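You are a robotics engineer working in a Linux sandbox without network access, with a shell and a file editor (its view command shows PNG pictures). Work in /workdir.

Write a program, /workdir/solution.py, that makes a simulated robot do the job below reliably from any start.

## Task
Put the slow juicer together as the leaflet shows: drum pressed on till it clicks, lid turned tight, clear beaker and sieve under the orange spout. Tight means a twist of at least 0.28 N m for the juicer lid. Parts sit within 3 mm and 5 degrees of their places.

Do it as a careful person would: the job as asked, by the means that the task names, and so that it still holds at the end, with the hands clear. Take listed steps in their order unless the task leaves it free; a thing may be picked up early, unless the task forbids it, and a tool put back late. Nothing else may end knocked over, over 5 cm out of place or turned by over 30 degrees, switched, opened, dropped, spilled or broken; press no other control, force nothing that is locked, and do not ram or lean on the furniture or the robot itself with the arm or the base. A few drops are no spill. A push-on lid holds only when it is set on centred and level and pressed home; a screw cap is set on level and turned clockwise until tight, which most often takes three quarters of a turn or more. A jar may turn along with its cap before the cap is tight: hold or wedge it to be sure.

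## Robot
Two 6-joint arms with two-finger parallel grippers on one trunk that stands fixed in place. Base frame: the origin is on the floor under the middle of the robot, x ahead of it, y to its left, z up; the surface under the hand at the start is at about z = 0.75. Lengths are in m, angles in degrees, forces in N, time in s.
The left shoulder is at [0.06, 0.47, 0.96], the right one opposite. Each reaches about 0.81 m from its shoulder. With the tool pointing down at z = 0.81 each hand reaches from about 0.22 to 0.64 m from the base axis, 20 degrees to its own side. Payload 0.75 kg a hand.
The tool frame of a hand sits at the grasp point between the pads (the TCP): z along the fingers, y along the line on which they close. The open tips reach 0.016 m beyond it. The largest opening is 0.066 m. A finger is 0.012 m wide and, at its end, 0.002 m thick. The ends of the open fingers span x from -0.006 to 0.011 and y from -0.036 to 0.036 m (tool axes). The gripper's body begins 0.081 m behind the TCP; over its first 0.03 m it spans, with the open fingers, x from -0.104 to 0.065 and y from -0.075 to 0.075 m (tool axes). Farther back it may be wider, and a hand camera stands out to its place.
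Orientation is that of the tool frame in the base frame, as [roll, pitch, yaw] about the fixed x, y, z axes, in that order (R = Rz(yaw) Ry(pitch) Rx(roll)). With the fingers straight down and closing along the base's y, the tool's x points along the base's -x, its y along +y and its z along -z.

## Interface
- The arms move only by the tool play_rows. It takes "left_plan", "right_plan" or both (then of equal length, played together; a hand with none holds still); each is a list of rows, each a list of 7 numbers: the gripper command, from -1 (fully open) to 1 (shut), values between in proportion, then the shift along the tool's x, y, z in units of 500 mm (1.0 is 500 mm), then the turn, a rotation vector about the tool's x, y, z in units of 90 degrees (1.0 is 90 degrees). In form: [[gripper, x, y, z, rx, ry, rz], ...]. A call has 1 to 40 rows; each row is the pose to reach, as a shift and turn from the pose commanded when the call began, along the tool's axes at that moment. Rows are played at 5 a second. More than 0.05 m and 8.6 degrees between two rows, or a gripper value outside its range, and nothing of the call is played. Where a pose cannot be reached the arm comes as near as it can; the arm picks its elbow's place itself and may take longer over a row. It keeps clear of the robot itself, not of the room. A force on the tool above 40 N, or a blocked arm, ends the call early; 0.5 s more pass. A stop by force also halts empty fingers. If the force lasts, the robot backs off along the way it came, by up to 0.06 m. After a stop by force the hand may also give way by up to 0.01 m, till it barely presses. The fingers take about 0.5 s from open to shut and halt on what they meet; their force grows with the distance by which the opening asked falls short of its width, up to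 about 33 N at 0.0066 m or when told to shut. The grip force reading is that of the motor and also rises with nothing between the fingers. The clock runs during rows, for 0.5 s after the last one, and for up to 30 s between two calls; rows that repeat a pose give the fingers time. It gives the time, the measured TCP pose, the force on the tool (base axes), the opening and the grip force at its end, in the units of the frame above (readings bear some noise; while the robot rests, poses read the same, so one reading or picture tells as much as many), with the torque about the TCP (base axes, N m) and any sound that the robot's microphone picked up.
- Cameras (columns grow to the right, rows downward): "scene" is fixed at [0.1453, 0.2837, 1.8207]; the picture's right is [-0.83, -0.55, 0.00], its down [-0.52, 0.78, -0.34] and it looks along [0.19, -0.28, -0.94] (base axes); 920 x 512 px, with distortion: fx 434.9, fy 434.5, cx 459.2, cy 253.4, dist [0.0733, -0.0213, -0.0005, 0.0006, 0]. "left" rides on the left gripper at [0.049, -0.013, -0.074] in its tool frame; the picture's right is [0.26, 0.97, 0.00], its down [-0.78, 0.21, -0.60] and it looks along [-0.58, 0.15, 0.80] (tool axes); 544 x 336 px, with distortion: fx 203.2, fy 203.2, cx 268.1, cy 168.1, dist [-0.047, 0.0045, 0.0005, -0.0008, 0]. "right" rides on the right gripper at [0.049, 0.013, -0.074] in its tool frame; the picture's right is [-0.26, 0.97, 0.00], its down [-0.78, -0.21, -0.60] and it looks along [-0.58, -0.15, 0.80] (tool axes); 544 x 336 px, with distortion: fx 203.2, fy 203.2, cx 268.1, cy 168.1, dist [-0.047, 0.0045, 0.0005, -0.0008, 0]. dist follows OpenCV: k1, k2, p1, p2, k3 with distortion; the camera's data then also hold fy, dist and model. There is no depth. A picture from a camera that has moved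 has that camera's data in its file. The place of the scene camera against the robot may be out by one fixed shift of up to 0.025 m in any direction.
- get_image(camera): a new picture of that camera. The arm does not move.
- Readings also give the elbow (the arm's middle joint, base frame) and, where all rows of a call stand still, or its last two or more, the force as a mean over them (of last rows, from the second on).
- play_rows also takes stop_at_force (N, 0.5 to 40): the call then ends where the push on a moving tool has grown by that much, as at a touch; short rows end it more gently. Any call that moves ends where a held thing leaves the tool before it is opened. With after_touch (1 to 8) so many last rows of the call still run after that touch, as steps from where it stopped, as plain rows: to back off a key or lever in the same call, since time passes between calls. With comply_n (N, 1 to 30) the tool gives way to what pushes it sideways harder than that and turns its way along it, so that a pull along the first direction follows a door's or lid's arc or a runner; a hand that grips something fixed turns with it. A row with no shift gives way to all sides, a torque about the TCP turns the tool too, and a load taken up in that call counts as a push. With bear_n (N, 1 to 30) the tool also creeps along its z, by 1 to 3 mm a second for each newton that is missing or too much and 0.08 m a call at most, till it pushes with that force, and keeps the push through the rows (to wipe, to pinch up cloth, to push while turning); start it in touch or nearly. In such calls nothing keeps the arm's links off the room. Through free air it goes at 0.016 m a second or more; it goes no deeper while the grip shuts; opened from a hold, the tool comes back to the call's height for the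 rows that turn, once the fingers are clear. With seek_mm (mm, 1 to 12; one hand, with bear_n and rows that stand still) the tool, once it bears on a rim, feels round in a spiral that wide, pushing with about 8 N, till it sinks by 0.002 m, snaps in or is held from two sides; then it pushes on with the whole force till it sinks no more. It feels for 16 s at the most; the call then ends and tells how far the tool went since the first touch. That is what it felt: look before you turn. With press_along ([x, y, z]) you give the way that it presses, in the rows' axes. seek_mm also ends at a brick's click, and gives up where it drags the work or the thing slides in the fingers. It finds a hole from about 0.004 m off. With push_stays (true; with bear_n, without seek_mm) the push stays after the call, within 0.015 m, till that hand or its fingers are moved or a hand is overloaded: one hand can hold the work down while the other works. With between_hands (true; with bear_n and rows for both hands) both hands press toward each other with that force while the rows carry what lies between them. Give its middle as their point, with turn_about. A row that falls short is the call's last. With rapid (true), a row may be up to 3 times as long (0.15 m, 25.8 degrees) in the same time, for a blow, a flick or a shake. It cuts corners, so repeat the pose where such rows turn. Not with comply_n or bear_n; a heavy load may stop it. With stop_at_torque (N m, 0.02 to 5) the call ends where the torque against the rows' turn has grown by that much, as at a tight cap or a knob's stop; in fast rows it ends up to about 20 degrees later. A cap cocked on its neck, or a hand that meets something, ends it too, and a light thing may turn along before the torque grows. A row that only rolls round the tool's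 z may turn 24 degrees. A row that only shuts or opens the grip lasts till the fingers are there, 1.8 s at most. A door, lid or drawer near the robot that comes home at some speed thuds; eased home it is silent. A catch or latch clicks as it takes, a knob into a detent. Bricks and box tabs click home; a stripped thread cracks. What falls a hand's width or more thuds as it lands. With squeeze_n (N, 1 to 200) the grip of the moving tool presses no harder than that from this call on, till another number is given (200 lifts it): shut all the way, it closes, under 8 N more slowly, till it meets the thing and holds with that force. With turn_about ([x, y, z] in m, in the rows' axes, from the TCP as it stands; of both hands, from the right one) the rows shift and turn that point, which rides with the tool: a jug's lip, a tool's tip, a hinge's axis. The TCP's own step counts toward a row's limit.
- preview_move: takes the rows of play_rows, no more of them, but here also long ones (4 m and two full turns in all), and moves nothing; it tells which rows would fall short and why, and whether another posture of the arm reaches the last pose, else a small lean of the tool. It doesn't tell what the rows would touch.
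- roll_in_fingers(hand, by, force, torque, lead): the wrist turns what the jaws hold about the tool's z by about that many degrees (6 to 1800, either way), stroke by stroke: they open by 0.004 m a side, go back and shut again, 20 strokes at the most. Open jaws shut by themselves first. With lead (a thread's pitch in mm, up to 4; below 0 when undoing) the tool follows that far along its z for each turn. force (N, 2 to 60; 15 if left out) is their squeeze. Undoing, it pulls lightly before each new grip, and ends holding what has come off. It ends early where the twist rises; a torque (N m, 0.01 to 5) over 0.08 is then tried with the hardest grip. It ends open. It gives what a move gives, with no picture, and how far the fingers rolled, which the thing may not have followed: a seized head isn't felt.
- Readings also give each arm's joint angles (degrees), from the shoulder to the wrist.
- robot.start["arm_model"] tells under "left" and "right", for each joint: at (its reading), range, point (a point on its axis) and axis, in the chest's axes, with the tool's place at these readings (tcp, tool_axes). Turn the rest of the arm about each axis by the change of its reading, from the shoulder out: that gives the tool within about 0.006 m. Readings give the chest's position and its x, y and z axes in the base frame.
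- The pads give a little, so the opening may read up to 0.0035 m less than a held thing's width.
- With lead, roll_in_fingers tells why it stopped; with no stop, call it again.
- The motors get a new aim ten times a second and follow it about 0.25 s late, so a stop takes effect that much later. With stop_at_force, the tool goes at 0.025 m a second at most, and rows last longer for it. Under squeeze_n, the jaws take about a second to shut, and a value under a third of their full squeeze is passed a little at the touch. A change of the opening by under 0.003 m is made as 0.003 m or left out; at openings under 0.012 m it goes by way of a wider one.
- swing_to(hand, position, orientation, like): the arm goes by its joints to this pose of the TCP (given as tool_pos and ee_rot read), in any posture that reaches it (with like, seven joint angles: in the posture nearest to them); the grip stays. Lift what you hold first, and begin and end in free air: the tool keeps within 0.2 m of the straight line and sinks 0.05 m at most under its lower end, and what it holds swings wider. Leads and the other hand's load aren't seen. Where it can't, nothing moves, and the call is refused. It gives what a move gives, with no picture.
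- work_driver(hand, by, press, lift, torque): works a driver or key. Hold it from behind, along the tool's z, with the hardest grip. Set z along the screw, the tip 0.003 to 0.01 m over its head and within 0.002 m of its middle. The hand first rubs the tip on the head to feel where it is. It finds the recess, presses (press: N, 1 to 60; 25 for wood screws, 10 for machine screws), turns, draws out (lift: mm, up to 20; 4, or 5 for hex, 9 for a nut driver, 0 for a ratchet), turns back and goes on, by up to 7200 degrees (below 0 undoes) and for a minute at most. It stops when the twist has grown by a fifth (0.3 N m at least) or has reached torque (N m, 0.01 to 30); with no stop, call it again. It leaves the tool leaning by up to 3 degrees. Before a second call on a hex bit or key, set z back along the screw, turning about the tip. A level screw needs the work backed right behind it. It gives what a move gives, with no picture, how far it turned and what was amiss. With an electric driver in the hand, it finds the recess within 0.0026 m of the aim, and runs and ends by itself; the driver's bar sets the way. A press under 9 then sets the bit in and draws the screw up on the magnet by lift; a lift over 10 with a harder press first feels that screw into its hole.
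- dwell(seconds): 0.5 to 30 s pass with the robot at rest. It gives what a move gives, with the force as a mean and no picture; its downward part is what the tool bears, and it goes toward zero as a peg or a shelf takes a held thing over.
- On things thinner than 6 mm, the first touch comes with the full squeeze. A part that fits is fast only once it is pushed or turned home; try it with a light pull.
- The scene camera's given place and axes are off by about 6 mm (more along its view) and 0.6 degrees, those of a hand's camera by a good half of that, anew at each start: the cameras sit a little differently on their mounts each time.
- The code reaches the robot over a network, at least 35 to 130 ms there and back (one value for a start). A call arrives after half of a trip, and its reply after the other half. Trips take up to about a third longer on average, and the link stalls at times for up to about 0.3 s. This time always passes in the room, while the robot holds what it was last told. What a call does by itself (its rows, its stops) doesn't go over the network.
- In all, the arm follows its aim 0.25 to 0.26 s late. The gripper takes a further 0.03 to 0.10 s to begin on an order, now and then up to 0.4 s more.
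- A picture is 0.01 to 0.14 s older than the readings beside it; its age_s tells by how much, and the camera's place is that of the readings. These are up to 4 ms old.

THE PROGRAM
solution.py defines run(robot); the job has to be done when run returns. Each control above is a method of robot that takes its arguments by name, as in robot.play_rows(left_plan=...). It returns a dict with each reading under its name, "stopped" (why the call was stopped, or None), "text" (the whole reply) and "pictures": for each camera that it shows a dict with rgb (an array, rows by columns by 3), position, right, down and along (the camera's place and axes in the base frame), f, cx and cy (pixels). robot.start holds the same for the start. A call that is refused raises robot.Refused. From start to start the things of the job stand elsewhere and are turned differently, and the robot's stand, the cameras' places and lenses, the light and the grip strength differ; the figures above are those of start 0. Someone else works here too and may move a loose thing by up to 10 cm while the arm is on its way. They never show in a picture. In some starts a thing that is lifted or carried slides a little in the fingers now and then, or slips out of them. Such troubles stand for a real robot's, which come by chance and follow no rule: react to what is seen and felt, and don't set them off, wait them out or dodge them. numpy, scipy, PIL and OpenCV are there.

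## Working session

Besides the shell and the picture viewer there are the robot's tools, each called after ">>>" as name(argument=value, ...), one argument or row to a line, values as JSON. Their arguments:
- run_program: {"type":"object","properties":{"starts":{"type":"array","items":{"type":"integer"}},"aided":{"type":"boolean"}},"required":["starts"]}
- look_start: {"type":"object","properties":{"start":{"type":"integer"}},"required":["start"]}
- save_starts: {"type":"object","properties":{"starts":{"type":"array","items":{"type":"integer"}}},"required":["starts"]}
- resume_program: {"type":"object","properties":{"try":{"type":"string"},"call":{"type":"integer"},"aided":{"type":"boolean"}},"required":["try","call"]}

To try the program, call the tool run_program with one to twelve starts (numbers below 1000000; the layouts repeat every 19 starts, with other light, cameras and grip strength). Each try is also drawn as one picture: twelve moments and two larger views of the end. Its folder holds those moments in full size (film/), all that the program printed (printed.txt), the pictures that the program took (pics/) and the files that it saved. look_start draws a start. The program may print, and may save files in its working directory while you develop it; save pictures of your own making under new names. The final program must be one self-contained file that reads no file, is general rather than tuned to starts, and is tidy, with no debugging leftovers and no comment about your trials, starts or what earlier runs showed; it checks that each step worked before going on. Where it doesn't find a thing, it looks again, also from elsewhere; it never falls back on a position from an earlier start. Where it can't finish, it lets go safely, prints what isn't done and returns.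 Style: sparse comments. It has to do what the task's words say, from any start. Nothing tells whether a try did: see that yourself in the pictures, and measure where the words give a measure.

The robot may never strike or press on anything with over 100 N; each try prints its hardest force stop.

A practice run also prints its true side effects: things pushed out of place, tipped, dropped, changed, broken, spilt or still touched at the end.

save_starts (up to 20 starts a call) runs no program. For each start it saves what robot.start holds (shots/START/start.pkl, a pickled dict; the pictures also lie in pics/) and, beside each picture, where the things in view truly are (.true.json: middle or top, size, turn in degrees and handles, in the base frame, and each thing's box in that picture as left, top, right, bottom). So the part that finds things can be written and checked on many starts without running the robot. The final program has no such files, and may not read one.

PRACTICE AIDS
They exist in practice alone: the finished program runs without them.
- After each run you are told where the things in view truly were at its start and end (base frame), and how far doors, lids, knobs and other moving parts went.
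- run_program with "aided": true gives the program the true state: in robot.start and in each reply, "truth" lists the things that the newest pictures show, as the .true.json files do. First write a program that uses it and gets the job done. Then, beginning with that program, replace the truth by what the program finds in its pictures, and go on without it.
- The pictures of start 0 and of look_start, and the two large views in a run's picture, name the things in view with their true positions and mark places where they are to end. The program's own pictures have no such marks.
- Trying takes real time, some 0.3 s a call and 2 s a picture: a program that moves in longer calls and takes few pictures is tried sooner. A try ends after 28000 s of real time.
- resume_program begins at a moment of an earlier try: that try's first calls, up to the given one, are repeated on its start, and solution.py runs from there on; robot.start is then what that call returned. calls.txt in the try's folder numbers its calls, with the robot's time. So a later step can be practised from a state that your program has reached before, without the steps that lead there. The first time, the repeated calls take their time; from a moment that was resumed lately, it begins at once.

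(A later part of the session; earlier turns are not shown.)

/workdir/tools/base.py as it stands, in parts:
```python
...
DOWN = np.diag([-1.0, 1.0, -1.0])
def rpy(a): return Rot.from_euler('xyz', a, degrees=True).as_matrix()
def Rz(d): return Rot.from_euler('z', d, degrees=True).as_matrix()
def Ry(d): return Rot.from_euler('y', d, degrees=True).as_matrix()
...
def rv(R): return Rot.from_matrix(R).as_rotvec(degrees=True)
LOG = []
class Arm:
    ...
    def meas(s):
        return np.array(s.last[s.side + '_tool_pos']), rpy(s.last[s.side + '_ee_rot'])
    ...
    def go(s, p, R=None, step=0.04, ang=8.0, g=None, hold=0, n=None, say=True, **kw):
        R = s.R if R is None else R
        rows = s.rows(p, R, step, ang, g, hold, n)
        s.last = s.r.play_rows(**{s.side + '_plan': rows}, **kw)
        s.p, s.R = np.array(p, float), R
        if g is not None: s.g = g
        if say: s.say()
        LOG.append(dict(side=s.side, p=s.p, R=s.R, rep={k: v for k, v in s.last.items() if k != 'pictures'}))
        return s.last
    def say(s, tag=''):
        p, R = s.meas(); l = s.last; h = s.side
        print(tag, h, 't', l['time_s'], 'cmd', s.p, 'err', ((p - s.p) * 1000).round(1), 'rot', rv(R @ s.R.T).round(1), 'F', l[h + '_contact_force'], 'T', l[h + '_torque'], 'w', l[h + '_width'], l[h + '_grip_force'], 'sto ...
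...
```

View /workdir/runs/002_start0/film.png

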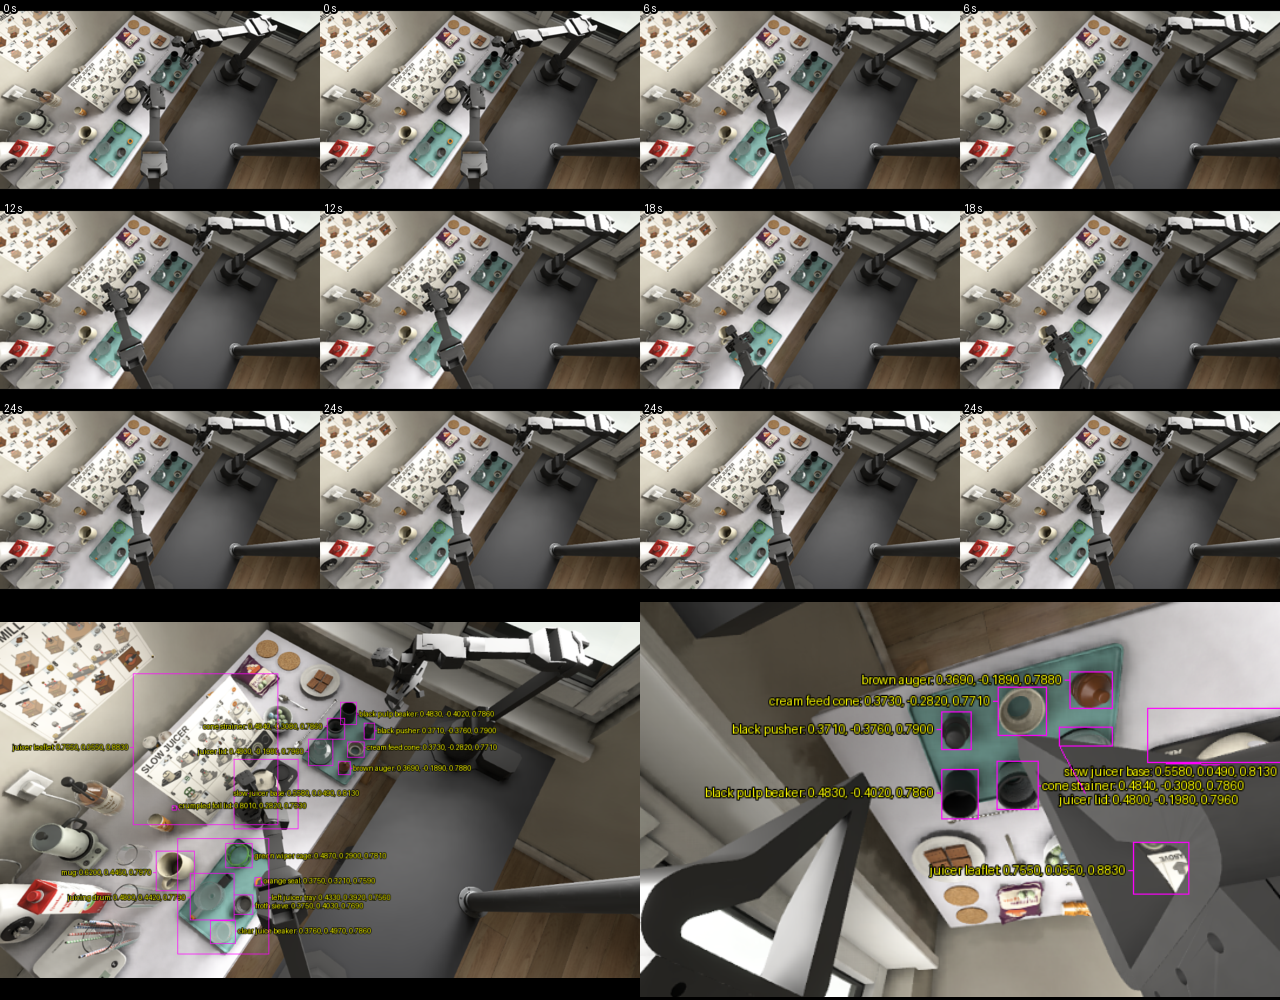

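View /workdir/runs/002_start0/pics/005_left.png

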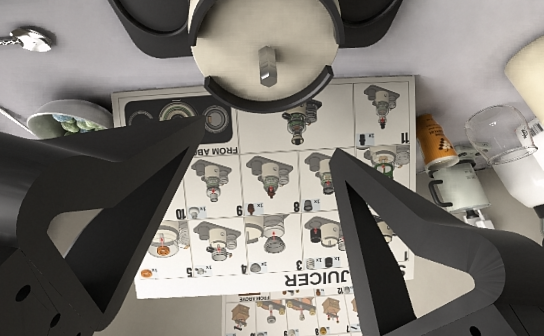

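```bash
cd /workdir; cat >> tools/base.py <<'EOF'
SH = {'left': np.array([0.06, 0.47, 0.96]), 'right': np.array([0.06, -0.47, 0.96])}
L1, L2, L3, OFF = 0.3058, 0.3, 0.1997, 11.23
def fk(side, q):
    sg = -1 if side == 'left' else 1
    A = Rz(sg * q[0]); e = SH[side] + A @ Ry(q[1] + OFF) @ [0, 0, L1]
    B = A @ Ry(q[1] + q[3]); w = e + B @ [0, 0, L2]
    R = B @ Rz(sg * q[4]) @ Ry(q[5]) @ Rz(sg * q[6])
    return w + R[:, 2] * L3, R
def ik(side, p, R, flip=False):
    sg = -1 if side == 'left' else 1
    w = np.array(p) - R[:, 2] * L3 - SH[side]; d = np.linalg.norm(w)
    if d > L1 + L2 - 1e-4: return None
    h = np.degrees(np.arctan2(w[1], w[0])); a = np.degrees(np.arctan2(np.hypot(w[0], w[1]), w[2]))
    u = a - np.degrees(np.arccos((L1**2 + d * d - L2**2) / (2 * L1 * d))); f = a + np.degrees(np.arccos((L2**2 + d * d - L1**2) / (2 * L2 * d)))
    M = (Rz(h) @ Ry(f)).T @ R
    e = Rot.from_matrix(M).as_euler('ZYZ', degrees=True)
    if flip: e = np.array([(e[0] + 360) % 360 - 180, -e[1], (e[2] + 360) % 360 - 180])
    return np.array([sg * h, u - OFF, 0, f - u + OFF, sg * e[0], e[1], sg * e[2]])
def tool(heading, tilt, roll=0):
    """tool z leans from straight down by tilt toward heading"""
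    return Rz(heading) @ Ry(180 - tilt) @ Rz(roll)
def head(side, p): return np.degrees(np.arctan2(p[1] - SH[side][1], p[0] - SH[side][0]))
EOF
python3 - <<'EOF'
import sys; sys.path.insert(0,'/workdir/tools')
from base import *
L=pickle.load(open('/workdir/runs/002_start0/log.pkl','rb'))
for l in L[:8]:
    for s in ('left','right'):
        r=l['rep']; q=r[s+'_joint angles']; p,R=fk(s,q)
        print(s,((p-r[s+'_tool_pos'])*1000).round(1), rv(R@rpy(r[s+'_ee_rot']).T).round(2), (ik(s,r[s+'_tool_pos'],rpy(r[s+'_ee_rot']))-q).round(2))
bx,by=.45,.005
foot = np.array([bx + 0.100, by, 0.75]); up = np.array([np.sin(np.radians(27.2)), 0, np.cos(np.radians(27.2))]); nrm = np.array([up[2], 0, -up[0]])
for v in (.23,.14,.05):
  for u in (.168,.084,0):
    p=foot+up*(v+.04)-nrm*.045+[0,u,0]; R=tool(-15,63)
    print(v,u,p,ik('left',p,R))
EOF
```

```text
left [-0.   0.2 -0.4] [ 0.08  0.   -0.09] [-0.01 -0.02  0.   -0.04  0.04  0.    0.08]
right [0.2 0.2 0.2] [ 0.02 -0.02 -0.01] [ 0.   -0.03  0.    0.07 -0.01 -0.01 -0.  ]
left [ 0.   0.1 -0.4] [-0.03  0.14 -0.04] [ 0.07 -0.03  0.   -0.04 -0.13 -0.01  0.08]
right [0.2 0.  0. ] [-0.02  0.07 -0.01] [ 0.02 -0.08  0.    0.08 -0.01 -0.07  0.02]
left [-0.1 -0.4  0.2] [-0.04 -0.02 -0.05] [-0.03 -0.02  0.    0.06 -0.02 -0.    0.02]
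right [ 0.3  0.2 -0.3] [-0.02  0.07 -0.01] [-0.01 -0.11  0.    0.05 -0.01 -0.   -0.01]
left [-0.3  0.  -0.1] [ 0.02  0.09 -0.05] [ 0.    0.01  0.   -0.03 -0.06 -0.06  0.06]
right [ 0.4  0.3 -0.2] [-0.02 -0.03  0.09] [-0.05 -0.08  0.    0.04  0.03  0.07  0.04]
left [-0.3 -0.2 -0.3] [-0.01  0.09 -0.02] [-0.   -0.09  0.    0.15 -0.07 -0.12  0.04]
right [ 0.4  0.3 -0.1] [-0.02 -0.03  0.09] [-0.05 -0.08  0.    0.05  0.03  0.05  0.04]
left [-0.3 -0.2  0.3] [ 0.    0.03 -0.06] [-0.02 -0.06  0.    0.19 -0.03 -0.13  0.07]
right [ 0.2 -0.2 -0.1] [-0.02 -0.03 -0.01] [ 0.04 -0.    0.   -0.02  0.03  0.05  0.03]Traceback (most recent call last):
  File "<stdin>", line 7, in <module>
TypeError: unsupported operand type(s) for -: 'NoneType' and 'list'
```

```bash
cd /workdir; python3 - <<'EOF'
import re
s=open('tools/base.py').read()
s=s.replace("""        s.p, s.R = np.array(p, float), R
        if g""","""        s.p, s.R = np.array(p, float), R
        if 'now the measured' in s.last['text']: s.p, s.R = s.meas()
        if 'out of reach' in s.last['text']: print('OUT OF REACH', [l for l in s.last['text'].split('\\n') if 'reach' in l]); s.p, s.R = s.meas()
        if g""")
s=s.replace("""    def say(s""","""    def pic(s, tag='', cam=None):
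        r = s.r.get_image(camera=cam or s.side)
        PICS.append(dict(tag=tag, cam=cam or s.side, rep=r))
        return r
    def say(s""")
s=s.replace("LOG = []","LOG = []; PICS = []")
s+='''
def dump():
    pickle.dump(LOG, open('log.pkl', 'wb')); pickle.dump(PICS, open('pics.pkl', 'wb'))
'''
open('tools/base.py','w').write(s)
EOF
cat > tools/e2.py <<'EOF'
def views():
    bx,by=.45,.005
    foot = np.array([bx + 0.100, by, 0.75]); up = np.array([np.sin(np.radians(27.2)), 0, np.cos(np.radians(27.2))]); nrm = np.array([up[2], 0, -up[0]])
    out={'left':[], 'right':[]}
    for side,sg in (('left',1),('right',-1)):
        for v,us,tilt,d in ((.235,(.168,.084,0),63,.035),(.145,(0,.084,.168),55,.04)):
            for u in us:
                p=foot+up*(v+.035)-nrm*d+[0,sg*u,0]; R=tool(-12*sg,tilt)
                out[side].append((p,R))
        out[side].append((foot+up*.1-nrm*.04+[0,sg*.16,0], tool(-12*sg,35)))
        out[side].append((np.array([bx+.10,by+sg*.06,.91]), tool(-25*sg,25)))
    return out
def run(robot):
    A={s:Arm(robot,s) for s in ('left','right')}
    A['right'].go([0.30,-0.35,1.05],DOWN)
    for side,vs in views().items():
        a=A[side]; sg=1 if side=='left' else -1
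        a.go([0.42,sg*.2,1.08],tool(-12*sg,45))
        for p,R in vs:
            if ik(side,p,R) is None: print('skip',p); continue
            if abs(p[2]-a.p[2])>.04 and abs(p[1]-a.p[1])>.04: a.go([min(p[0],a.p[0])-.0,p[1],max(p[2],a.p[2])+.02],R)
            a.go(p,R,hold=2); a.pic()
        a.go(a.p+[-.08,0,.08]); a.go([0.30,sg*.35,1.05],DOWN)
    dump()
EOF
cat tools/base.py tools/e2.py > solution.py; python3 -c "
from solution import *
for s,vs in views().items():
    for p,R in vs: print(s,p,ik(s,p,R), p+R@[.065,0,-.09])
"
```

```text
left [0.6423 0.173  1.0061] [ 32.4927  29.479    0.      78.9832 -61.9339  20.7016  69.9471] [0.535  0.1958 0.9891]
left [0.6423 0.089  1.0061] [ 40.1192  40.1118   0.      60.301  -54.0556  31.2456  63.3364] [0.535  0.1118 0.9891]
left [0.6423 0.005  1.0061] None [0.535  0.0278 0.9891]
left [0.5967 0.005  0.9284] [ 48.846   53.3928   0.      45.8405 -46.82    42.3481  61.4816] [0.4881 0.0281 0.9268]
left [0.5967 0.089  0.9284] [ 42.6497  38.8192   0.      73.3992 -57.6494  29.6247  72.6928] [0.4881 0.1121 0.9268]
left [0.5967 0.173  0.9284] [ 34.921   29.3987   0.      90.417  -68.9913  19.9833  81.4061] [0.4881 0.1961 0.9268]
left [0.5601 0.165  0.8572] [ 35.9245  34.8387   0.      85.46   -27.7157  30.0088  44.4345] [0.4576 0.1868 0.8937]
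left [0.55  0.065 0.91 ] [41.7701 45.7944  0.     50.9923 -8.1436 59.4087 19.4409] [0.4621 0.106  0.9641]
right [ 0.6423 -0.163   1.0061] [ 33.4801  30.5336   0.      77.1831 -61.0948  21.8821  69.3756] [ 0.535  -0.1858  0.9891]
right [ 0.6423 -0.079   1.0061] [ 40.9301  41.7369   0.      57.3488 -52.9697  32.6774  62.2184] [ 0.535  -0.1018  0.9891]
right [0.6423 0.005  1.0061] None [ 0.535  -0.0178  0.9891]
right [0.5967 0.005  0.9284] [ 49.4962  56.0392   0.      40.7066 -45.3097  44.5379  59.5264] [ 0.4881 -0.0181  0.9268]
right [ 0.5967 -0.079   0.9284] [ 43.4618  40.1798   0.      70.8834 -56.393   30.8867  71.5851] [ 0.4881 -0.1021  0.9268]
right [ 0.5967 -0.163   0.9284] [ 35.9309  30.3645   0.      88.7079 -67.5212  21.0756  80.3665] [ 0.4881 -0.1861  0.9268]
right [ 0.5601 -0.155   0.8572] [ 36.8808  35.8454   0.      83.5938 -27.8038  31.1555  45.0901] [ 0.4576 -0.1768  0.8937]
right [ 0.55  -0.055  0.91 ] [42.5316 47.8325  0.     47.1821 -8.3475 61.2711 20.0111] [ 0.4621 -0.096   0.9641]
```

>>> run_program(
  starts=[8],
  aided=true,
)

```text
start 8: the program ran to its end; ended at 43 s after 39 calls; force stops 0; side effects: none; picture: runs/003_start8/film.png
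truly, at the start (base frame, m): slow juicer base middle [0.45, 0.005, 0.813], turned -90.0 degrees; green wiper cage middle [0.393, 0.227, 0.781], turned -88.0 degrees; clear juice beaker middle [0.274, 0.429, 0.786], turned -88.0 degrees; froth sieve middle [0.277, 0.335, 0.769], turned -88.0 degrees; orange seal middle [0.28, 0.253, 0.759], turned -88.0 degrees; cone strainer middle [0.401, -0.316, 0.786], turned -90.0 degrees; black pulp beaker middle [0.401, -0.41, 0.786], turned -90.0 degrees; brown auger middle [0.283, -0.2, 0.788], turned -90.0 degrees; cream feed cone middle [0.289, -0.292, 0.771], turned -90.0 degrees; black pusher middle [0.289, -0.386, 0.79], turned -90.0 degrees; juicing drum middle [0.388, 0.383, 0.779], turned -88.0 degrees; juicer lid middle [0.395, -0.206, 0.796], turned -90.0 degrees; juicer leaflet middle [0.655, 0.005, 0.883], turned -90.0 degrees; right juicer tray middle [0.345, -0.3, 0.756], turned -90.0 degrees; left juicer tray middle [0.336, 0.327, 0.756], turned -88.0 degrees; bar spoon middle [0.475, -0.36, 0.754], turned 88.0 degrees
truly, at the end (base frame, m): slow juicer base middle [0.45, 0.005, 0.813], turned -90.0 degrees; green wiper cage middle [0.393, 0.227, 0.781], turned -88.0 degrees; clear juice beaker middle [0.274, 0.429, 0.786], turned -88.0 degrees; froth sieve middle [0.277, 0.335, 0.769], turned -88.0 degrees; orange seal middle [0.28, 0.253, 0.759], turned -88.0 degrees; cone strainer middle [0.401, -0.316, 0.786], turned -90.0 degrees; black pulp beaker middle [0.401, -0.41, 0.786], turned -90.0 degrees; brown auger middle [0.283, -0.2, 0.788], turned -90.0 degrees; cream feed cone middle [0.289, -0.292, 0.771], turned -90.0 degrees; black pusher middle [0.289, -0.386, 0.79], turned -90.0 degrees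; juicing drum middle [0.388, 0.383, 0.779], turned -88.0 degrees; juicer lid middle [0.395, -0.206, 0.796], turned -90.0 degrees; left juicer tray middle [0.336, 0.327, 0.756], turned -88.0 degrees; right juicer tray middle [0.345, -0.3, 0.756], turned -90.0 degrees; mug middle [0.52, 0.395, 0.797], turned 110.0 degrees; bar spoon middle [0.475, -0.36, 0.754], turned 88.0 degrees
-0.2  0.3  0.6] F [-9.7, 8.3, -1.2] T [0.05, -0.03, 0.09] w 0.0659 0.1 stop None []
 left t 17.9 cmd [0.55  0.065 0.91 ] err [0.8 0.1 7.5] rot [-0.7 -0.1  0.1] F [1.4, -1.1, 3.0] T [0.06, 0.1, 0.0] w 0.0659 0.0 stop None []
 left t 19.3 cmd [0.47  0.065 0.99 ] err [-0.1 -1.2 -9.3] rot [ 0.2  0.7 -0.1] F [7.8, -8.5, 0.5] T [-0.06, -0.03, -0.09] w 0.0659 0.1 stop None []
 left t 21.7 cmd [0.3  0.35 1.05] err [ 2.1 -2.8  0.6] rot [-0.8 -0.3 -0.2] F [4.0, -2.6, 1.8] T [0.02, -0.05, 0.12] w 0.0659 0.0 stop None []
 right t 23.6 cmd [ 0.42 -0.2   1.08] err [-2.6 -5.5 -3.4] rot [-0.6  0.9 -0.3] F [-3.9, -4.6, -2.8] T [-0.07, 0.08, -0.03] w 0.0659 0.0 stop None []
 right t 25.8 cmd [ 0.6423 -0.163   1.0061] err [-3.5 -1.  -4. ] rot [-0.3  0.9  0. ] F [-6.0, -4.7, 0.4] T [-0.04, 0.03, -0.14] w 0.0659 0.0 stop None []
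 right t 27.6 cmd [ 0.6423 -0.079   1.0061] err [-1.   0.4 -5. ] rot [-0.2  0.7  0. ] F [-9.9, -8.4, 0.5] T [0.05, -0.06, 0.09] w 0.0659 0.1 stop None []
skip [0.6423 0.005  1.0061]
OUT OF REACH ['right hand out of reach, approached as far as the arm can: row 3 (row 3: the arm is stretched; short by 0.007 m and 1.0 degrees)']
 right t 29.2 cmd [0.5992 0.0019 1.0195] err [0. 0. 0.] rot [0. 0. 0.] F [-5.1, -7.1, -1.0] T [0.08, -0.06, 0.0] w 0.0659 0.0 stop None []
 right t 30.9 cmd [0.5967 0.005  0.9284] err [ 3.  -4.6 -6.2] rot [-0.7  0.3 -0.3] F [7.7, 9.2, 0.2] T [-0.1, 0.13, -0.08] w 0.0659 0.1 stop None []
 right t 32.6 cmd [ 0.5967 -0.079   0.9284] err [ -0.3  -2.3 -12. ] rot [-0.6  0.6 -0.2] F [8.9, 9.0, -2.7] T [-0.07, 0.03, -0.09] w 0.0659 0.0 stop None []
 right t 34.4 cmd [ 0.5967 -0.163   0.9284] err [ 0.1 -0.1 -8.6] rot [-0.2  0.5 -0.2] F [7.2, 5.6, -2.7] T [-0.06, 0.05, -0.1] w 0.0659 0.0 stop None []
 right t 36.1 cmd [ 0.5601 -0.155   0.8572] err [ 0.4 -4.7  2. ] rot [ 0.2  0.  -0.5] F [-8.0, -6.3, 0.8] T [0.06, -0.09, 0.04] w 0.0659 0.1 stop None []
 right t 37.6 cmd [ 0.55  -0.055  0.93 ] err [ 3.6 -3.8  1. ] rot [ 0.  -0.1 -0.6] F [-10.9, -9.9, -1.8] T [-0.01, -0.06, -0.06] w 0.0659 0.0 stop None []
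 right t 38.8 cmd [ 0.55  -0.055  0.91 ] err [ 4.8 -1.8  7.7] rot [ 0.5 -0.5 -0.3] F [1.6, 0.7, 2.4] T [-0.11, 0.14, 0.07] w 0.0659 0.1 stop None []
 right t 40.2 cmd [ 0.47  -0.055  0.99 ] err [ 5.5 -0.3 -6.7] rot [-0.3  0.2 -0.1] F [8.1, 9.6, 1.4] T [0.1, -0.01, 0.04] w 0.0659 0.1 stop None []
 right t 42.6 cmd [ 0.3  -0.35  1.05] err [-0.3  0.  -0.9] rot [ 0.5 -0.7  0.2] F [4.9, 3.1, 2.2] T [-0.02, -0.09, -0.04] w 0.0659 0.1 stop None []
```

```bash
cd /workdir; cat > tools/mont.py <<'EOF'
import sys,pickle,cv2,numpy as np,glob
def mont(ims,cols,path):
    h=max(i.shape[0] for i in ims); w=max(i.shape[1] for i in ims)
    rows=(len(ims)+cols-1)//cols; M=np.zeros((rows*h,cols*w,3),np.uint8)
    for k,i in enumerate(ims): M[k//cols*h:k//cols*h+i.shape[0],k%cols*w:k%cols*w+i.shape[1]]=i
    cv2.imwrite(path,M)
if __name__=='__main__':
    run=sys.argv[1]; P=pickle.load(open(run+'/pics.pkl','rb')); idx=eval(sys.argv[2]) if len(sys.argv)>2 else range(len(P))
    sc=float(sys.argv[3]) if len(sys.argv)>3 else 1; cols=int(sys.argv[4]) if len(sys.argv)>4 else 3
    ims=[]
    for k in idx:
        p=P[k]; im=np.ascontiguousarray(p['rep']['pictures'][p['cam']]['rgb'][:,:,::-1])
        if p['cam']!='scene' and len(sys.argv)<=5: im=np.ascontiguousarray(im[::-1,::-1])
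        im=cv2.resize(im,None,fx=sc,fy=sc,interpolation=cv2.INTER_CUBIC if sc>1 else cv2.INTER_AREA)
        cv2.putText(im,f"{k} {p['cam']} {p['tag']}",(4,14),0,.5,(0,255,255),1); ims.append(im)
    mont(ims,cols,'view/m.png')
EOF
python3 - <<'EOF'
import sys; sys.path.insert(0,'/workdir/tools')
from base import *
from mont import mont
P=pickle.load(open('/workdir/runs/003_start8/pics.pkl','rb'))
bx,by=.45,.005
foot = np.array([bx + 0.100, by, 0.75]); up = np.array([np.sin(np.radians(27.2)), 0, np.cos(np.radians(27.2))]); nrm = np.array([up[2], 0, -up[0]])
ims=[]
for k,p in enumerate(P):
    c=p['rep']['pictures'][p['cam']]
    S=3600
    # centre of the rectified view: ray through pixel (268,70)
    d=c['along']+c['down']*(80-168)/203; t=((foot-c['position'])@nrm)/(d@nrm); ctr=c['position']+t*d
    u,v=np.meshgrid((np.arange(620)-310)/S,(np.arange(460)-230)/S)
    X=ctr-u[...,None]*np.array([0,1,0])-v[...,None]*up
    Xc=(X-c['position'])@np.c_[c['right'],c['down'],c['along']]
    K=np.array([[c['f'],0,c['cx']],[0,c['fy'],c['cy']],[0,0,1]])
    uv=cv2.projectPoints(Xc.reshape(-1,3),np.zeros(3),np.zeros(3),K,c['dist'])[0].reshape(460,620,2).astype(np.float32)
    im=cv2.remap(c['rgb'][:,:,::-1].copy(),uv[...,0],uv[...,1],cv2.INTER_CUBIC); cv2.putText(im,str(k),(4,14),0,.5,(0,0,255),1); ims.append(im)
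print(len(ims))
mont(ims[:6],3,'/workdir/view/a.png'); mont(ims[6:],3,'/workdir/view/b.png')
EOF
```

```text
14
```

View /workdir/view/a.png

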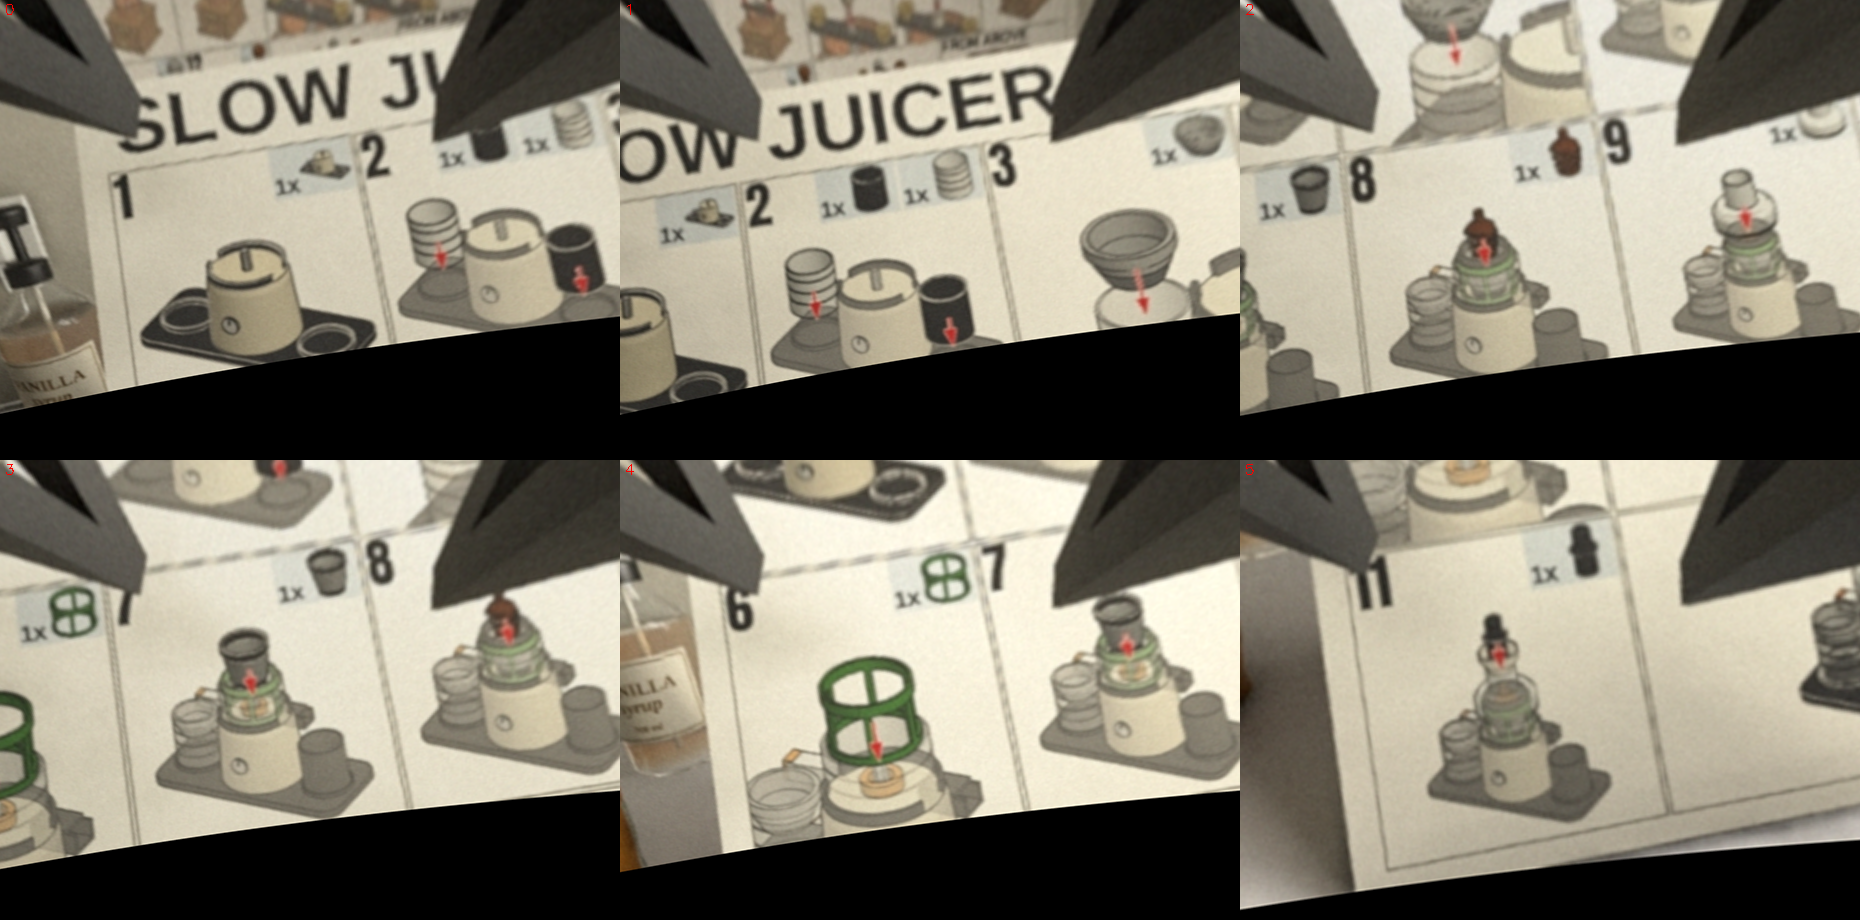

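View /workdir/view/b.png

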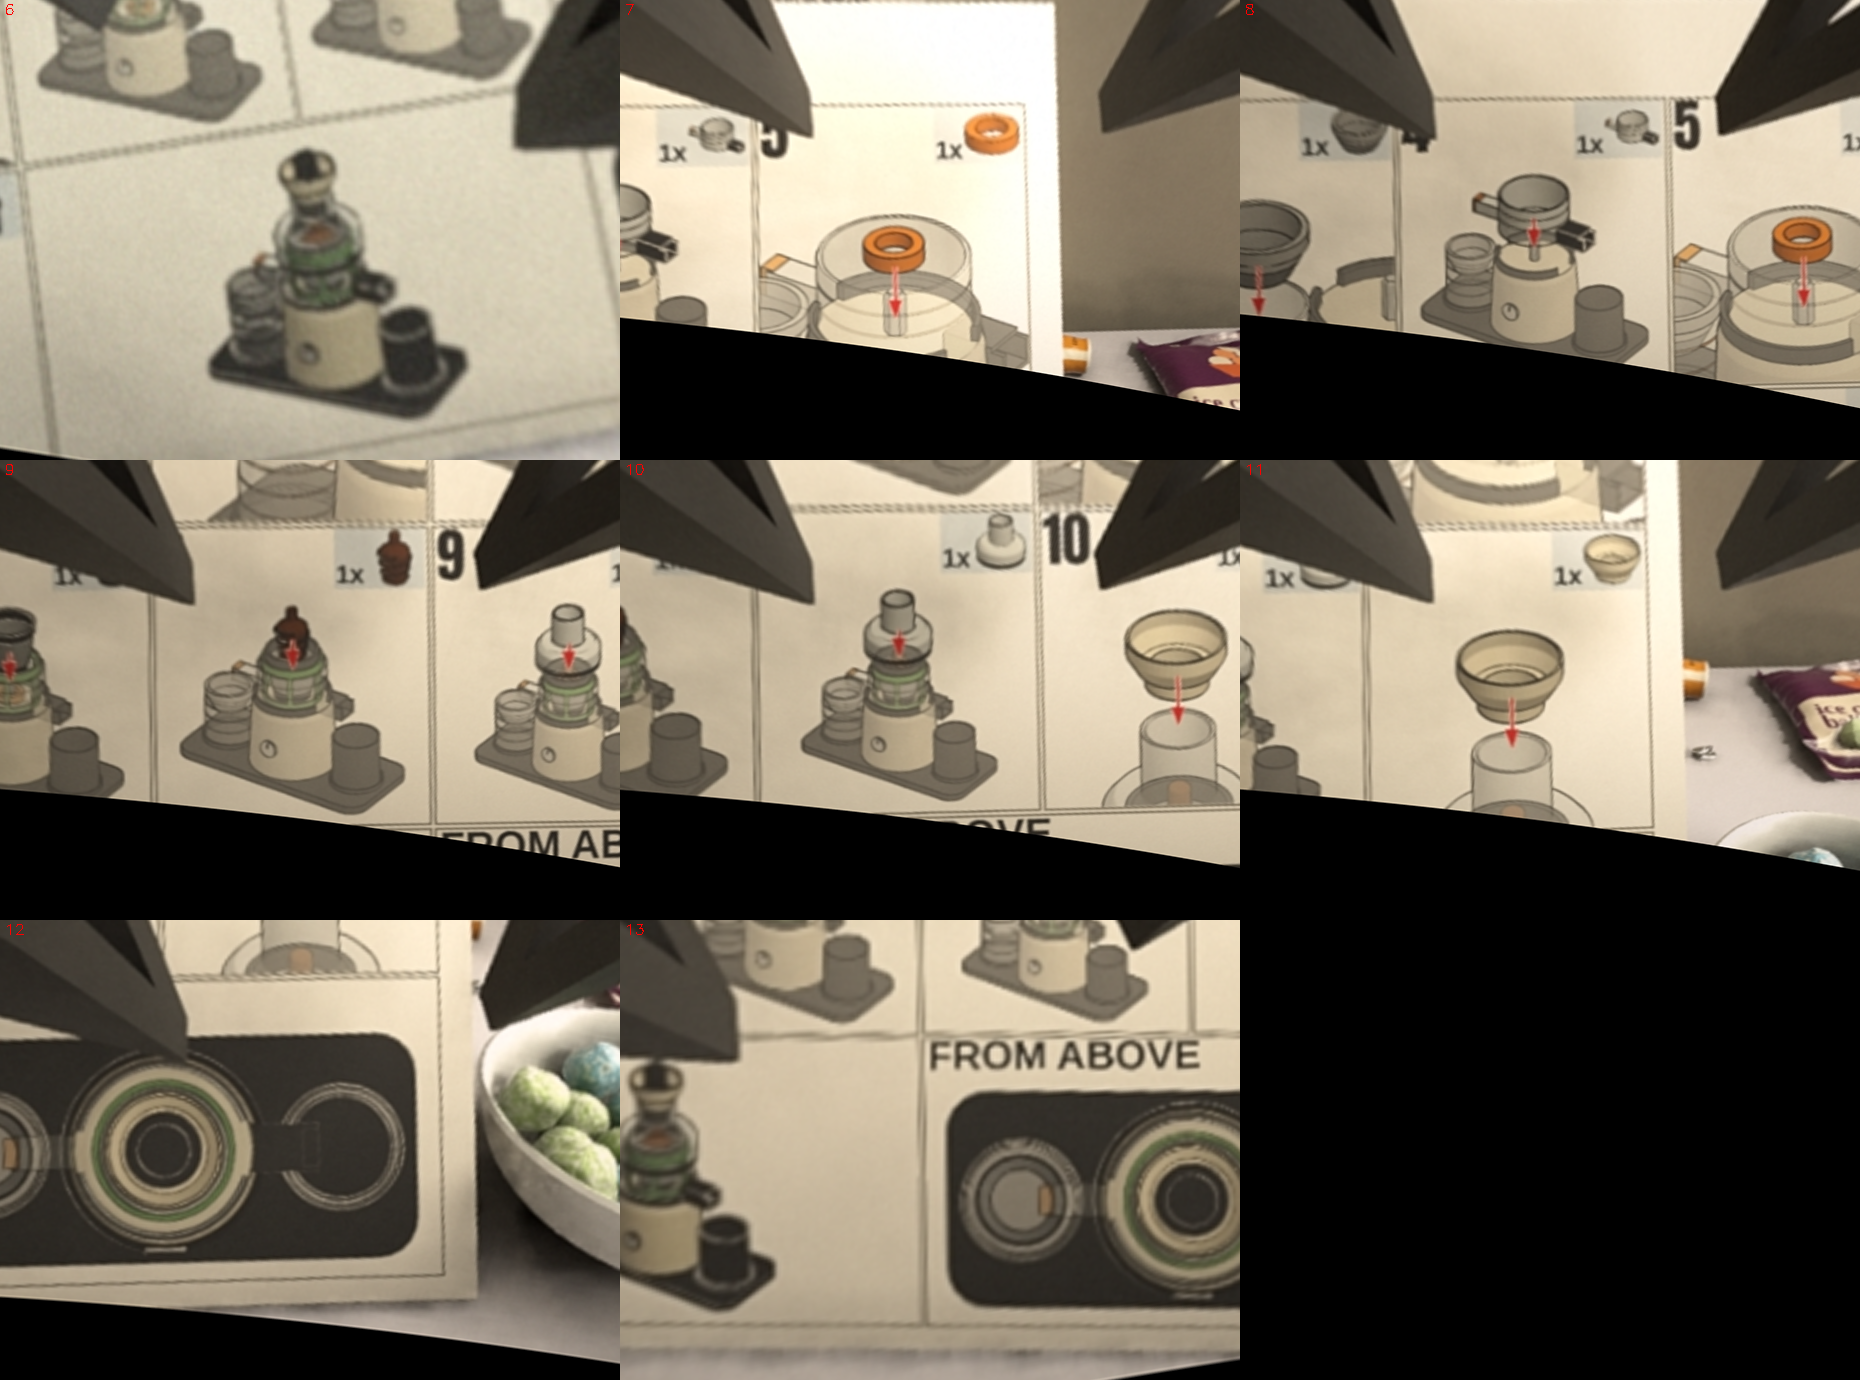

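```bash
cd /workdir; cat > tools/e3.py <<'EOF'
T8={'cage':(0.393,0.227,.785),'clear':(0.274,0.429,.79),'sieve':(0.277,0.335,.775),'seal':(0.28,0.253,.76),'drum':(0.388,0.383,.78),
'strainer':(0.401,-0.316,.79),'black':(0.401,-0.41,.79),'auger':(0.283,-0.2,.79),'cone':(0.289,-0.292,.775),'pusher':(0.289,-0.386,.79),'lid':(0.395,-0.206,.795),'base':(.45,.005,.84),'ringL':(.45,.09,.765),'ringR':(.45,-.08,.765)}
def view(side,c,hd,tilt,z,off=12):
    R=tool(hd,tilt); sg=-1 if side=='left' else 1
    cam=R@np.array([0.049,sg*.013,-.074]); d=R@np.array([-np.sin(np.radians(off)),-sg*.06,np.cos(np.radians(off))])
    t=(c[2]-(z+cam[2]))/d[2]
    return np.array(c)-d*t-cam,R
def views():
    out={'left':[], 'right':[]}
    for side,names in (('left',['clear','sieve','seal','drum','cage','ringL','base']),('right',['pusher','cone','auger','black','strainer','lid','ringR','base'])):
        for n in names:
            c=T8[n]; h=head(side,c); sg=1 if side=='left' else -1
            z=.852 if side=='left' else .868
            if n in('base','ringL','ringR'): vs=[(h,25,.91),(h,50,.90),(h+25*sg,40,.85 if n=='base' else .9)]
            else: vs=[(h,-12,z),(h,22,z),(h+(50 if n in('drum','lid','cage') else -50)*sg,32,z)]
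            for hd,tilt,zz in vs:
                p,R=view(side,c,hd,tilt,zz); out[side].append((n,p,R))
    return out
def run(robot):
    A={s:Arm(robot,s) for s in ('left','right')}
    A['right'].go([0.30,-0.35,1.05],DOWN)
    for side,vs in views().items():
        a=A[side]; sg=1 if side=='left' else -1
        a.go([0.30,sg*.3,1.0],DOWN)
        for n,p,R in vs:
            if ik(side,p,R) is None: print('skip',n,p); continue
            if n in('base','ringL','ringR'):
                a.go([*a.p[:2],.93],say=False); a.go([*p[:2],.93],R,say=False)
            a.go(p,R,hold=2); a.pic(n)
        a.go(a.p+[-.05,0,.08]); a.go([0.30,sg*.35,1.05],DOWN)
    dump()
EOF
cat tools/base.py tools/e3.py > solution.py; python3 -c "
from solution import *
for s,vs in views().items():
    for n,p,R in vs: q=ik(s,p,R); print(s,n,p.round(3),None if q is None else q.round(0))
"
```

```text
left clear [0.307 0.427 0.852] [ 10.   3.   0. 131.  -0.  58.  -1.]
left clear [0.272 0.434 0.852] [  9. -23.   0. 161.   2.  20.  -4.]
left clear [0.271 0.444 0.852] [ -23.  -11.    0.  156.   50.   43. -123.]
left sieve [0.306 0.321 0.852] [ 31.   9.   0. 123.  -0.  60.  -1.]
left sieve [0.268 0.345 0.852] [ 31. -16.   0. 156.   2.  19.  -3.]
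left sieve [0.276 0.364 0.852] [   0.   -6.    0.  151.   50.   43. -122.]
left seal [0.305 0.232 0.852] [ 44.  17.   0. 110.  -0.  65.  -0.]
left seal [0.266 0.271 0.852] [ 44.  -8.   0. 148.   1.  18.  -2.]
left seal [0.286 0.296 0.852] [  16.    0.    0.  142.   50.   42. -118.]
left drum [0.42  0.378 0.852] [ 14.  22.   0. 103.  -0.  68.  -0.]
left drum [0.38  0.389 0.852] [ 14.  -1.   0. 139.   1.  20.  -2.]
left drum [0.366 0.372 0.852] [ 36.   4.   0. 137. -51.  40. 112.]
left cage [0.422 0.211 0.852] [36. 34.  0. 82. -0. 76. -0.]
left cage [0.391 0.234 0.852] [ 35.  11.   0. 123.   1.  24.  -1.]
left cage [0.373 0.227 0.852] [ 52.  14.   0. 121. -48.  41. 102.]
left ringL [0.4   0.137 0.91 ] [ 44.  14.   0. 105.  -0.  36.   0.]
left ringL [0.314 0.215 0.9  ] [  46.   -7.    0.  149. -174.   12.  176.]
left ringL [0.336 0.127 0.9  ] [ 63.  10.   0. 121. -57.  32.  89.]
left base [0.446 0.017 0.91 ] [50. 35.  0. 70.  0. 50. -1.]
left base [0.425 0.041 0.9  ] [ 49.  23.   0. 104.  11.   2. -11.]
left base [ 0.49  -0.003  0.85 ] [ 53.  45.   0.  71. -34.  33.  52.]
right pusher [ 0.321 -0.378  0.868] [ 20.   5.   0. 124.  -0.  63.  -1.]
right pusher [ 0.278 -0.394  0.868] [ 19. -23.   0. 156.   1.  25.  -2.]
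right pusher [ 0.282 -0.415  0.868] [ -14.  -12.    0.  151.   46.   47. -118.]
right cone [ 0.316 -0.274  0.868] [ 37.  12.   0. 114.  -0.  66.  -0.]
right cone [ 0.272 -0.308  0.868] [ 37. -15.   0. 150.   1.  23.  -1.]
right cone [ 0.29  -0.337  0.868] [   7.   -5.    0.  145.   47.   46. -116.]
right auger [ 0.306 -0.177  0.868] [50. 22.  0. 99. -0. 71. -0.]
right auger [ 0.277 -0.213  0.868] [ 50.  -2.   0. 137.   1.  24.  -1.]
right auger [ 0.292 -0.229  0.868] [  29.    4.    0.  133.   47.   43. -107.]
right black [ 0.434 -0.408  0.868] [ 10.  21.   0. 100.  -0.  71.  -0.]
right black [ 0.388 -0.416  0.868] [  9.  -3.   0. 137.   1.  24.  -1.]
right black [ 0.389 -0.438  0.868] [ -12.    3.    0.  133.   47.   43. -108.]
right strainer [ 0.432 -0.306  0.868] [24. 26.  0. 92. -0. 74. -0.]
right strainer [ 0.39  -0.325  0.868] [ 24.   1.   0. 132.   1.  25.  -1.]
right strainer [ 0.396 -0.346  0.868] [   4.    7.    0.  128.   47.   43. -105.]
right lid [ 0.423 -0.189  0.868] [38. 35.  0. 76. -0. 81. -0.]
right lid [ 0.39  -0.215  0.868] [ 38.  10.   0. 120.   1.  28.  -1.]
right lid [ 0.369 -0.205  0.868] [ 54.  14.   0. 118. -45.  44.  98.]
right ringR [ 0.401 -0.127  0.91 ] [ 45.  15.   0. 104.  -0.  36.   0.]
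right ringR [ 0.316 -0.207  0.9  ] [  46.   -6.    0.  148. -175.   12.  176.]
right ringR [ 0.336 -0.119  0.9  ] [ 63.  11.   0. 119. -56.  32.  88.]
right base [ 0.446 -0.007  0.91 ] [50. 37.  0. 67.  0. 51. -1.]
right base [ 0.426 -0.031  0.9  ] [ 50.  24.   0. 102.   8.   3.  -8.]
right base [0.49  0.014 0.85 ] [ 54.  46.   0.  68. -33.  34.  50.]
```

```bash
cd /workdir; sed -i "s/vs=\[(h,25,.91),(h,50,.90),(h+25\*sg,40,.85 if n=='base' else .9)\]/vs=[(h,15,.915),(h,38,.91),(h+25*sg,40,.91)]/" tools/e3.py; cat tools/base.py tools/e3.py > solution.py; python3 -c "
from solution import *
for s,vs in views().items():
    for n,p,R in vs[-6:]: q=ik(s,p,R); print(s,n,p.round(3),None if q is None else q.round(0))
"
```

```text
left ringL [0.421 0.117 0.915] [44. 23.  0. 88. -0. 55.  0.]
left ringL [0.36  0.173 0.91 ] [ 45.   2.   0. 128.  -2.  13.   2.]
left ringL [0.324 0.13  0.91 ] [ 64.   7.   0. 122. -55.  34.  88.]
left base [0.452 0.009 0.915] [50. 45.  0. 49.  0. 71. -0.]
left base [0.432 0.033 0.91 ] [50. 26.  0. 91.  1. 25. -1.]
left base [0.418 0.024 0.91 ] [ 58.  28.   0.  89. -39.  35.  60.]
right ringR [ 0.421 -0.107  0.915] [45. 24.  0. 85. -0. 55.  0.]
right ringR [ 0.361 -0.164  0.91 ] [ 46.   3.   0. 126.  -2.  13.   2.]
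right ringR [ 0.324 -0.122  0.91 ] [ 65.   8.   0. 120. -55.  34.  87.]
right base [0.452 0.001 0.915] [50. 48.  0. 45.  0. 73. -0.]
right base [ 0.432 -0.023  0.91 ] [50. 27.  0. 89.  1. 26. -1.]
right base [ 0.418 -0.014  0.91 ] [ 59.  29.   0.  87. -38.  35.  59.]
```

>>> run_program(
  starts=[8],
  aided=true,
)

```text
start 8: the program ran to its end; ended at 138 s after 121 calls; force stops 0; side effects: none; picture: runs/004_start8/film.png
truly, at the start (base frame, m): slow juicer base middle [0.45, 0.005, 0.813], turned -90.0 degrees; green wiper cage middle [0.393, 0.227, 0.781], turned -88.0 degrees; clear juice beaker middle [0.274, 0.429, 0.786], turned -88.0 degrees; froth sieve middle [0.277, 0.335, 0.769], turned -88.0 degrees; orange seal middle [0.28, 0.253, 0.759], turned -88.0 degrees; cone strainer middle [0.401, -0.316, 0.786], turned -90.0 degrees; black pulp beaker middle [0.401, -0.41, 0.786], turned -90.0 degrees; brown auger middle [0.283, -0.2, 0.788], turned -90.0 degrees; cream feed cone middle [0.289, -0.292, 0.771], turned -90.0 degrees; black pusher middle [0.289, -0.386, 0.79], turned -90.0 degrees; juicing drum middle [0.388, 0.383, 0.779], turned -88.0 degrees; juicer lid middle [0.395, -0.206, 0.796], turned -90.0 degrees; juicer leaflet middle [0.655, 0.005, 0.883], turned -90.0 degrees; right juicer tray middle [0.345, -0.3, 0.756], turned -90.0 degrees; left juicer tray middle [0.336, 0.327, 0.756], turned -88.0 degrees; bar spoon middle [0.475, -0.36, 0.754], turned 88.0 degrees
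truly, at the end (base frame, m): slow juicer base middle [0.45, 0.005, 0.813], turned -90.0 degrees; green wiper cage middle [0.393, 0.227, 0.781], turned -88.0 degrees; clear juice beaker middle [0.274, 0.429, 0.786], turned -88.0 degrees; froth sieve middle [0.277, 0.335, 0.769], turned -88.0 degrees; orange seal middle [0.28, 0.253, 0.759], turned -88.0 degrees; cone strainer middle [0.401, -0.316, 0.786], turned -90.0 degrees; black pulp beaker middle [0.401, -0.41, 0.786], turned -90.0 degrees; brown auger middle [0.283, -0.2, 0.788], turned -90.0 degrees; cream feed cone middle [0.289, -0.292, 0.771], turned -90.0 degrees; black pusher middle [0.289, -0.386, 0.79], turned -90.0 degrees; juicing drum middle [0.388, 0.383, 0.779], turned -88.0 degrees; juicer lid middle [0.395, -0.206, 0.796], turned -90.0 degrees; left juicer tray middle [0.336, 0.327, 0.756], turned -88.0 degrees; right juicer tray middle [0.345, -0.3, 0.756], turned -90.0 degrees; mug middle [0.52, 0.395, 0.797], turned 110.0 degrees; bar spoon middle [0.475, -0.36, 0.754], turned 88.0 degrees
[0.4 0.5 0.5] F [-7.6, -0.6, -0.9] T [0.07, -0.09, 0.06] w 0.0659 0.1 stop None []
 right t 94.9 cmd [ 0.3885 -0.416   0.868 ] err [ 0.   2.7 -1.6] rot [0.3 0.5 0.3] F [6.0, 1.7, -2.2] T [-0.02, 0.1, 0.05] w 0.0659 0.0 stop None []
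 right t 97.4 cmd [ 0.3889 -0.4378  0.868 ] err [-3.8  4.4 -0.5] rot [0.7 0.4 0. ] F [-5.0, 2.5, 1.1] T [-0.12, -0.03, -0.1] w 0.0659 0.1 stop None []
 right t 100.2 cmd [ 0.432  -0.3057  0.868 ] err [-2.1 -0.4  1.6] rot [0.2 0.3 0.3] F [-6.7, -3.0, 0.6] T [0.1, -0.09, 0.04] w 0.0659 0.0 stop None []
 right t 102.3 cmd [ 0.3904 -0.3249  0.868 ] err [-0.5  3.3 -1.2] rot [0.1 0.7 0.1] F [5.6, 2.2, -1.5] T [-0.04, 0.12, 0.0] w 0.0659 0.0 stop None []
 right t 104.8 cmd [ 0.3962 -0.3459  0.868 ] err [-2.6  2.6  1.9] rot [0.6 0.2 0.2] F [-3.1, 0.6, 1.6] T [-0.07, -0.02, -0.05] w 0.0659 0.0 stop None []
 right t 107.5 cmd [ 0.4228 -0.1887  0.868 ] err [-2.1 -0.1  1.8] rot [-0.2  0.5  0.2] F [-7.8, -7.1, 0.0] T [0.13, -0.09, 0.08] w 0.0659 0.0 stop None []
 right t 109.7 cmd [ 0.3897 -0.2154  0.868 ] err [-1.8  2.8 -2.6] rot [-0.4  0.5 -0. ] F [5.6, 5.0, -1.8] T [-0.12, 0.09, -0.02] w 0.0659 0.2 stop None []
 right t 112.2 cmd [ 0.3695 -0.2046  0.868 ] err [ 0.  -3.1  1.3] rot [ 0.1  0.2 -0.1] F [-2.6, -5.2, 1.2] T [0.08, 0.04, 0.07] w 0.0659 0.0 stop None []
 right t 116.8 cmd [ 0.421  -0.1075  0.915 ] err [0.3 2.5 5.4] rot [ 0.4 -0.2  0.2] F [0.7, 1.5, 3.6] T [-0.12, 0.05, -0.04] w 0.0659 0.1 stop None []
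 right t 120.2 cmd [ 0.3614 -0.1642  0.91  ] err [2.1 0.5 5.7] rot [ 0.3 -0.2 -0.2] F [0.6, 1.3, 2.9] T [-0.1, 0.08, -0.02] w 0.0659 0.1 stop None []
 right t 123.7 cmd [ 0.324 -0.122  0.91 ] err [4.2 0.5 5.2] rot [ 0.2 -0.6 -0.3] F [0.5, 1.3, 3.1] T [-0.08, 0.0, -0.07] w 0.0659 0.0 stop None []
 right t 127.7 cmd [0.452  0.0012 0.915 ] err [1.7 0.4 2.9] rot [-0.  -0.4 -0.1] F [1.0, 2.0, 2.0] T [-0.13, 0.04, -0.06] w 0.0659 0.1 stop None []
 right t 131.1 cmd [ 0.4322 -0.0228  0.91  ] err [0.1 1.9 3.5] rot [ 0.  -0.1  0.2] F [1.0, 0.8, 2.6] T [-0.1, 0.08, -0.02] w 0.0659 0.0 stop None []
 right t 134.7 cmd [ 0.4185 -0.0142  0.91  ] err [2.5 0.4 4.8] rot [ 0.1 -0.3 -0.2] F [0.2, 1.1, 2.0] T [-0.13, 0.07, -0.07] w 0.0659 0.1 stop None []
 right t 136.0 cmd [ 0.3685 -0.0142  0.99  ] err [  0.6  -1.  -12.4] rot [-1.3  0.4 -0.2] F [1.5, 2.9, -2.8] T [0.08, -0.07, 0.0] w 0.0659 0.1 stop None []
 right t 138.4 cmd [ 0.3  -0.35  1.05] err [1.2 1.8 0.2] rot [ 0.  -0.3  0.1] F [4.3, 3.1, 2.7] T [-0.02, -0.07, -0.07] w 0.0659 0.0 stop None []
```

```bash
cd /workdir; python3 tools/mont.py runs/004_start8 "[0,1,2,3,4,5,7,10,11,9,13,14,16,18,20]" 1 3; cp view/m.png view/a.png;  python3 tools/mont.py runs/004_start8 "[22,23,25,26,28,29,31,32,33,34,35,37,38,42,44]" 1 3; cp view/m.png view/b.png
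```

```text
(no output)
```

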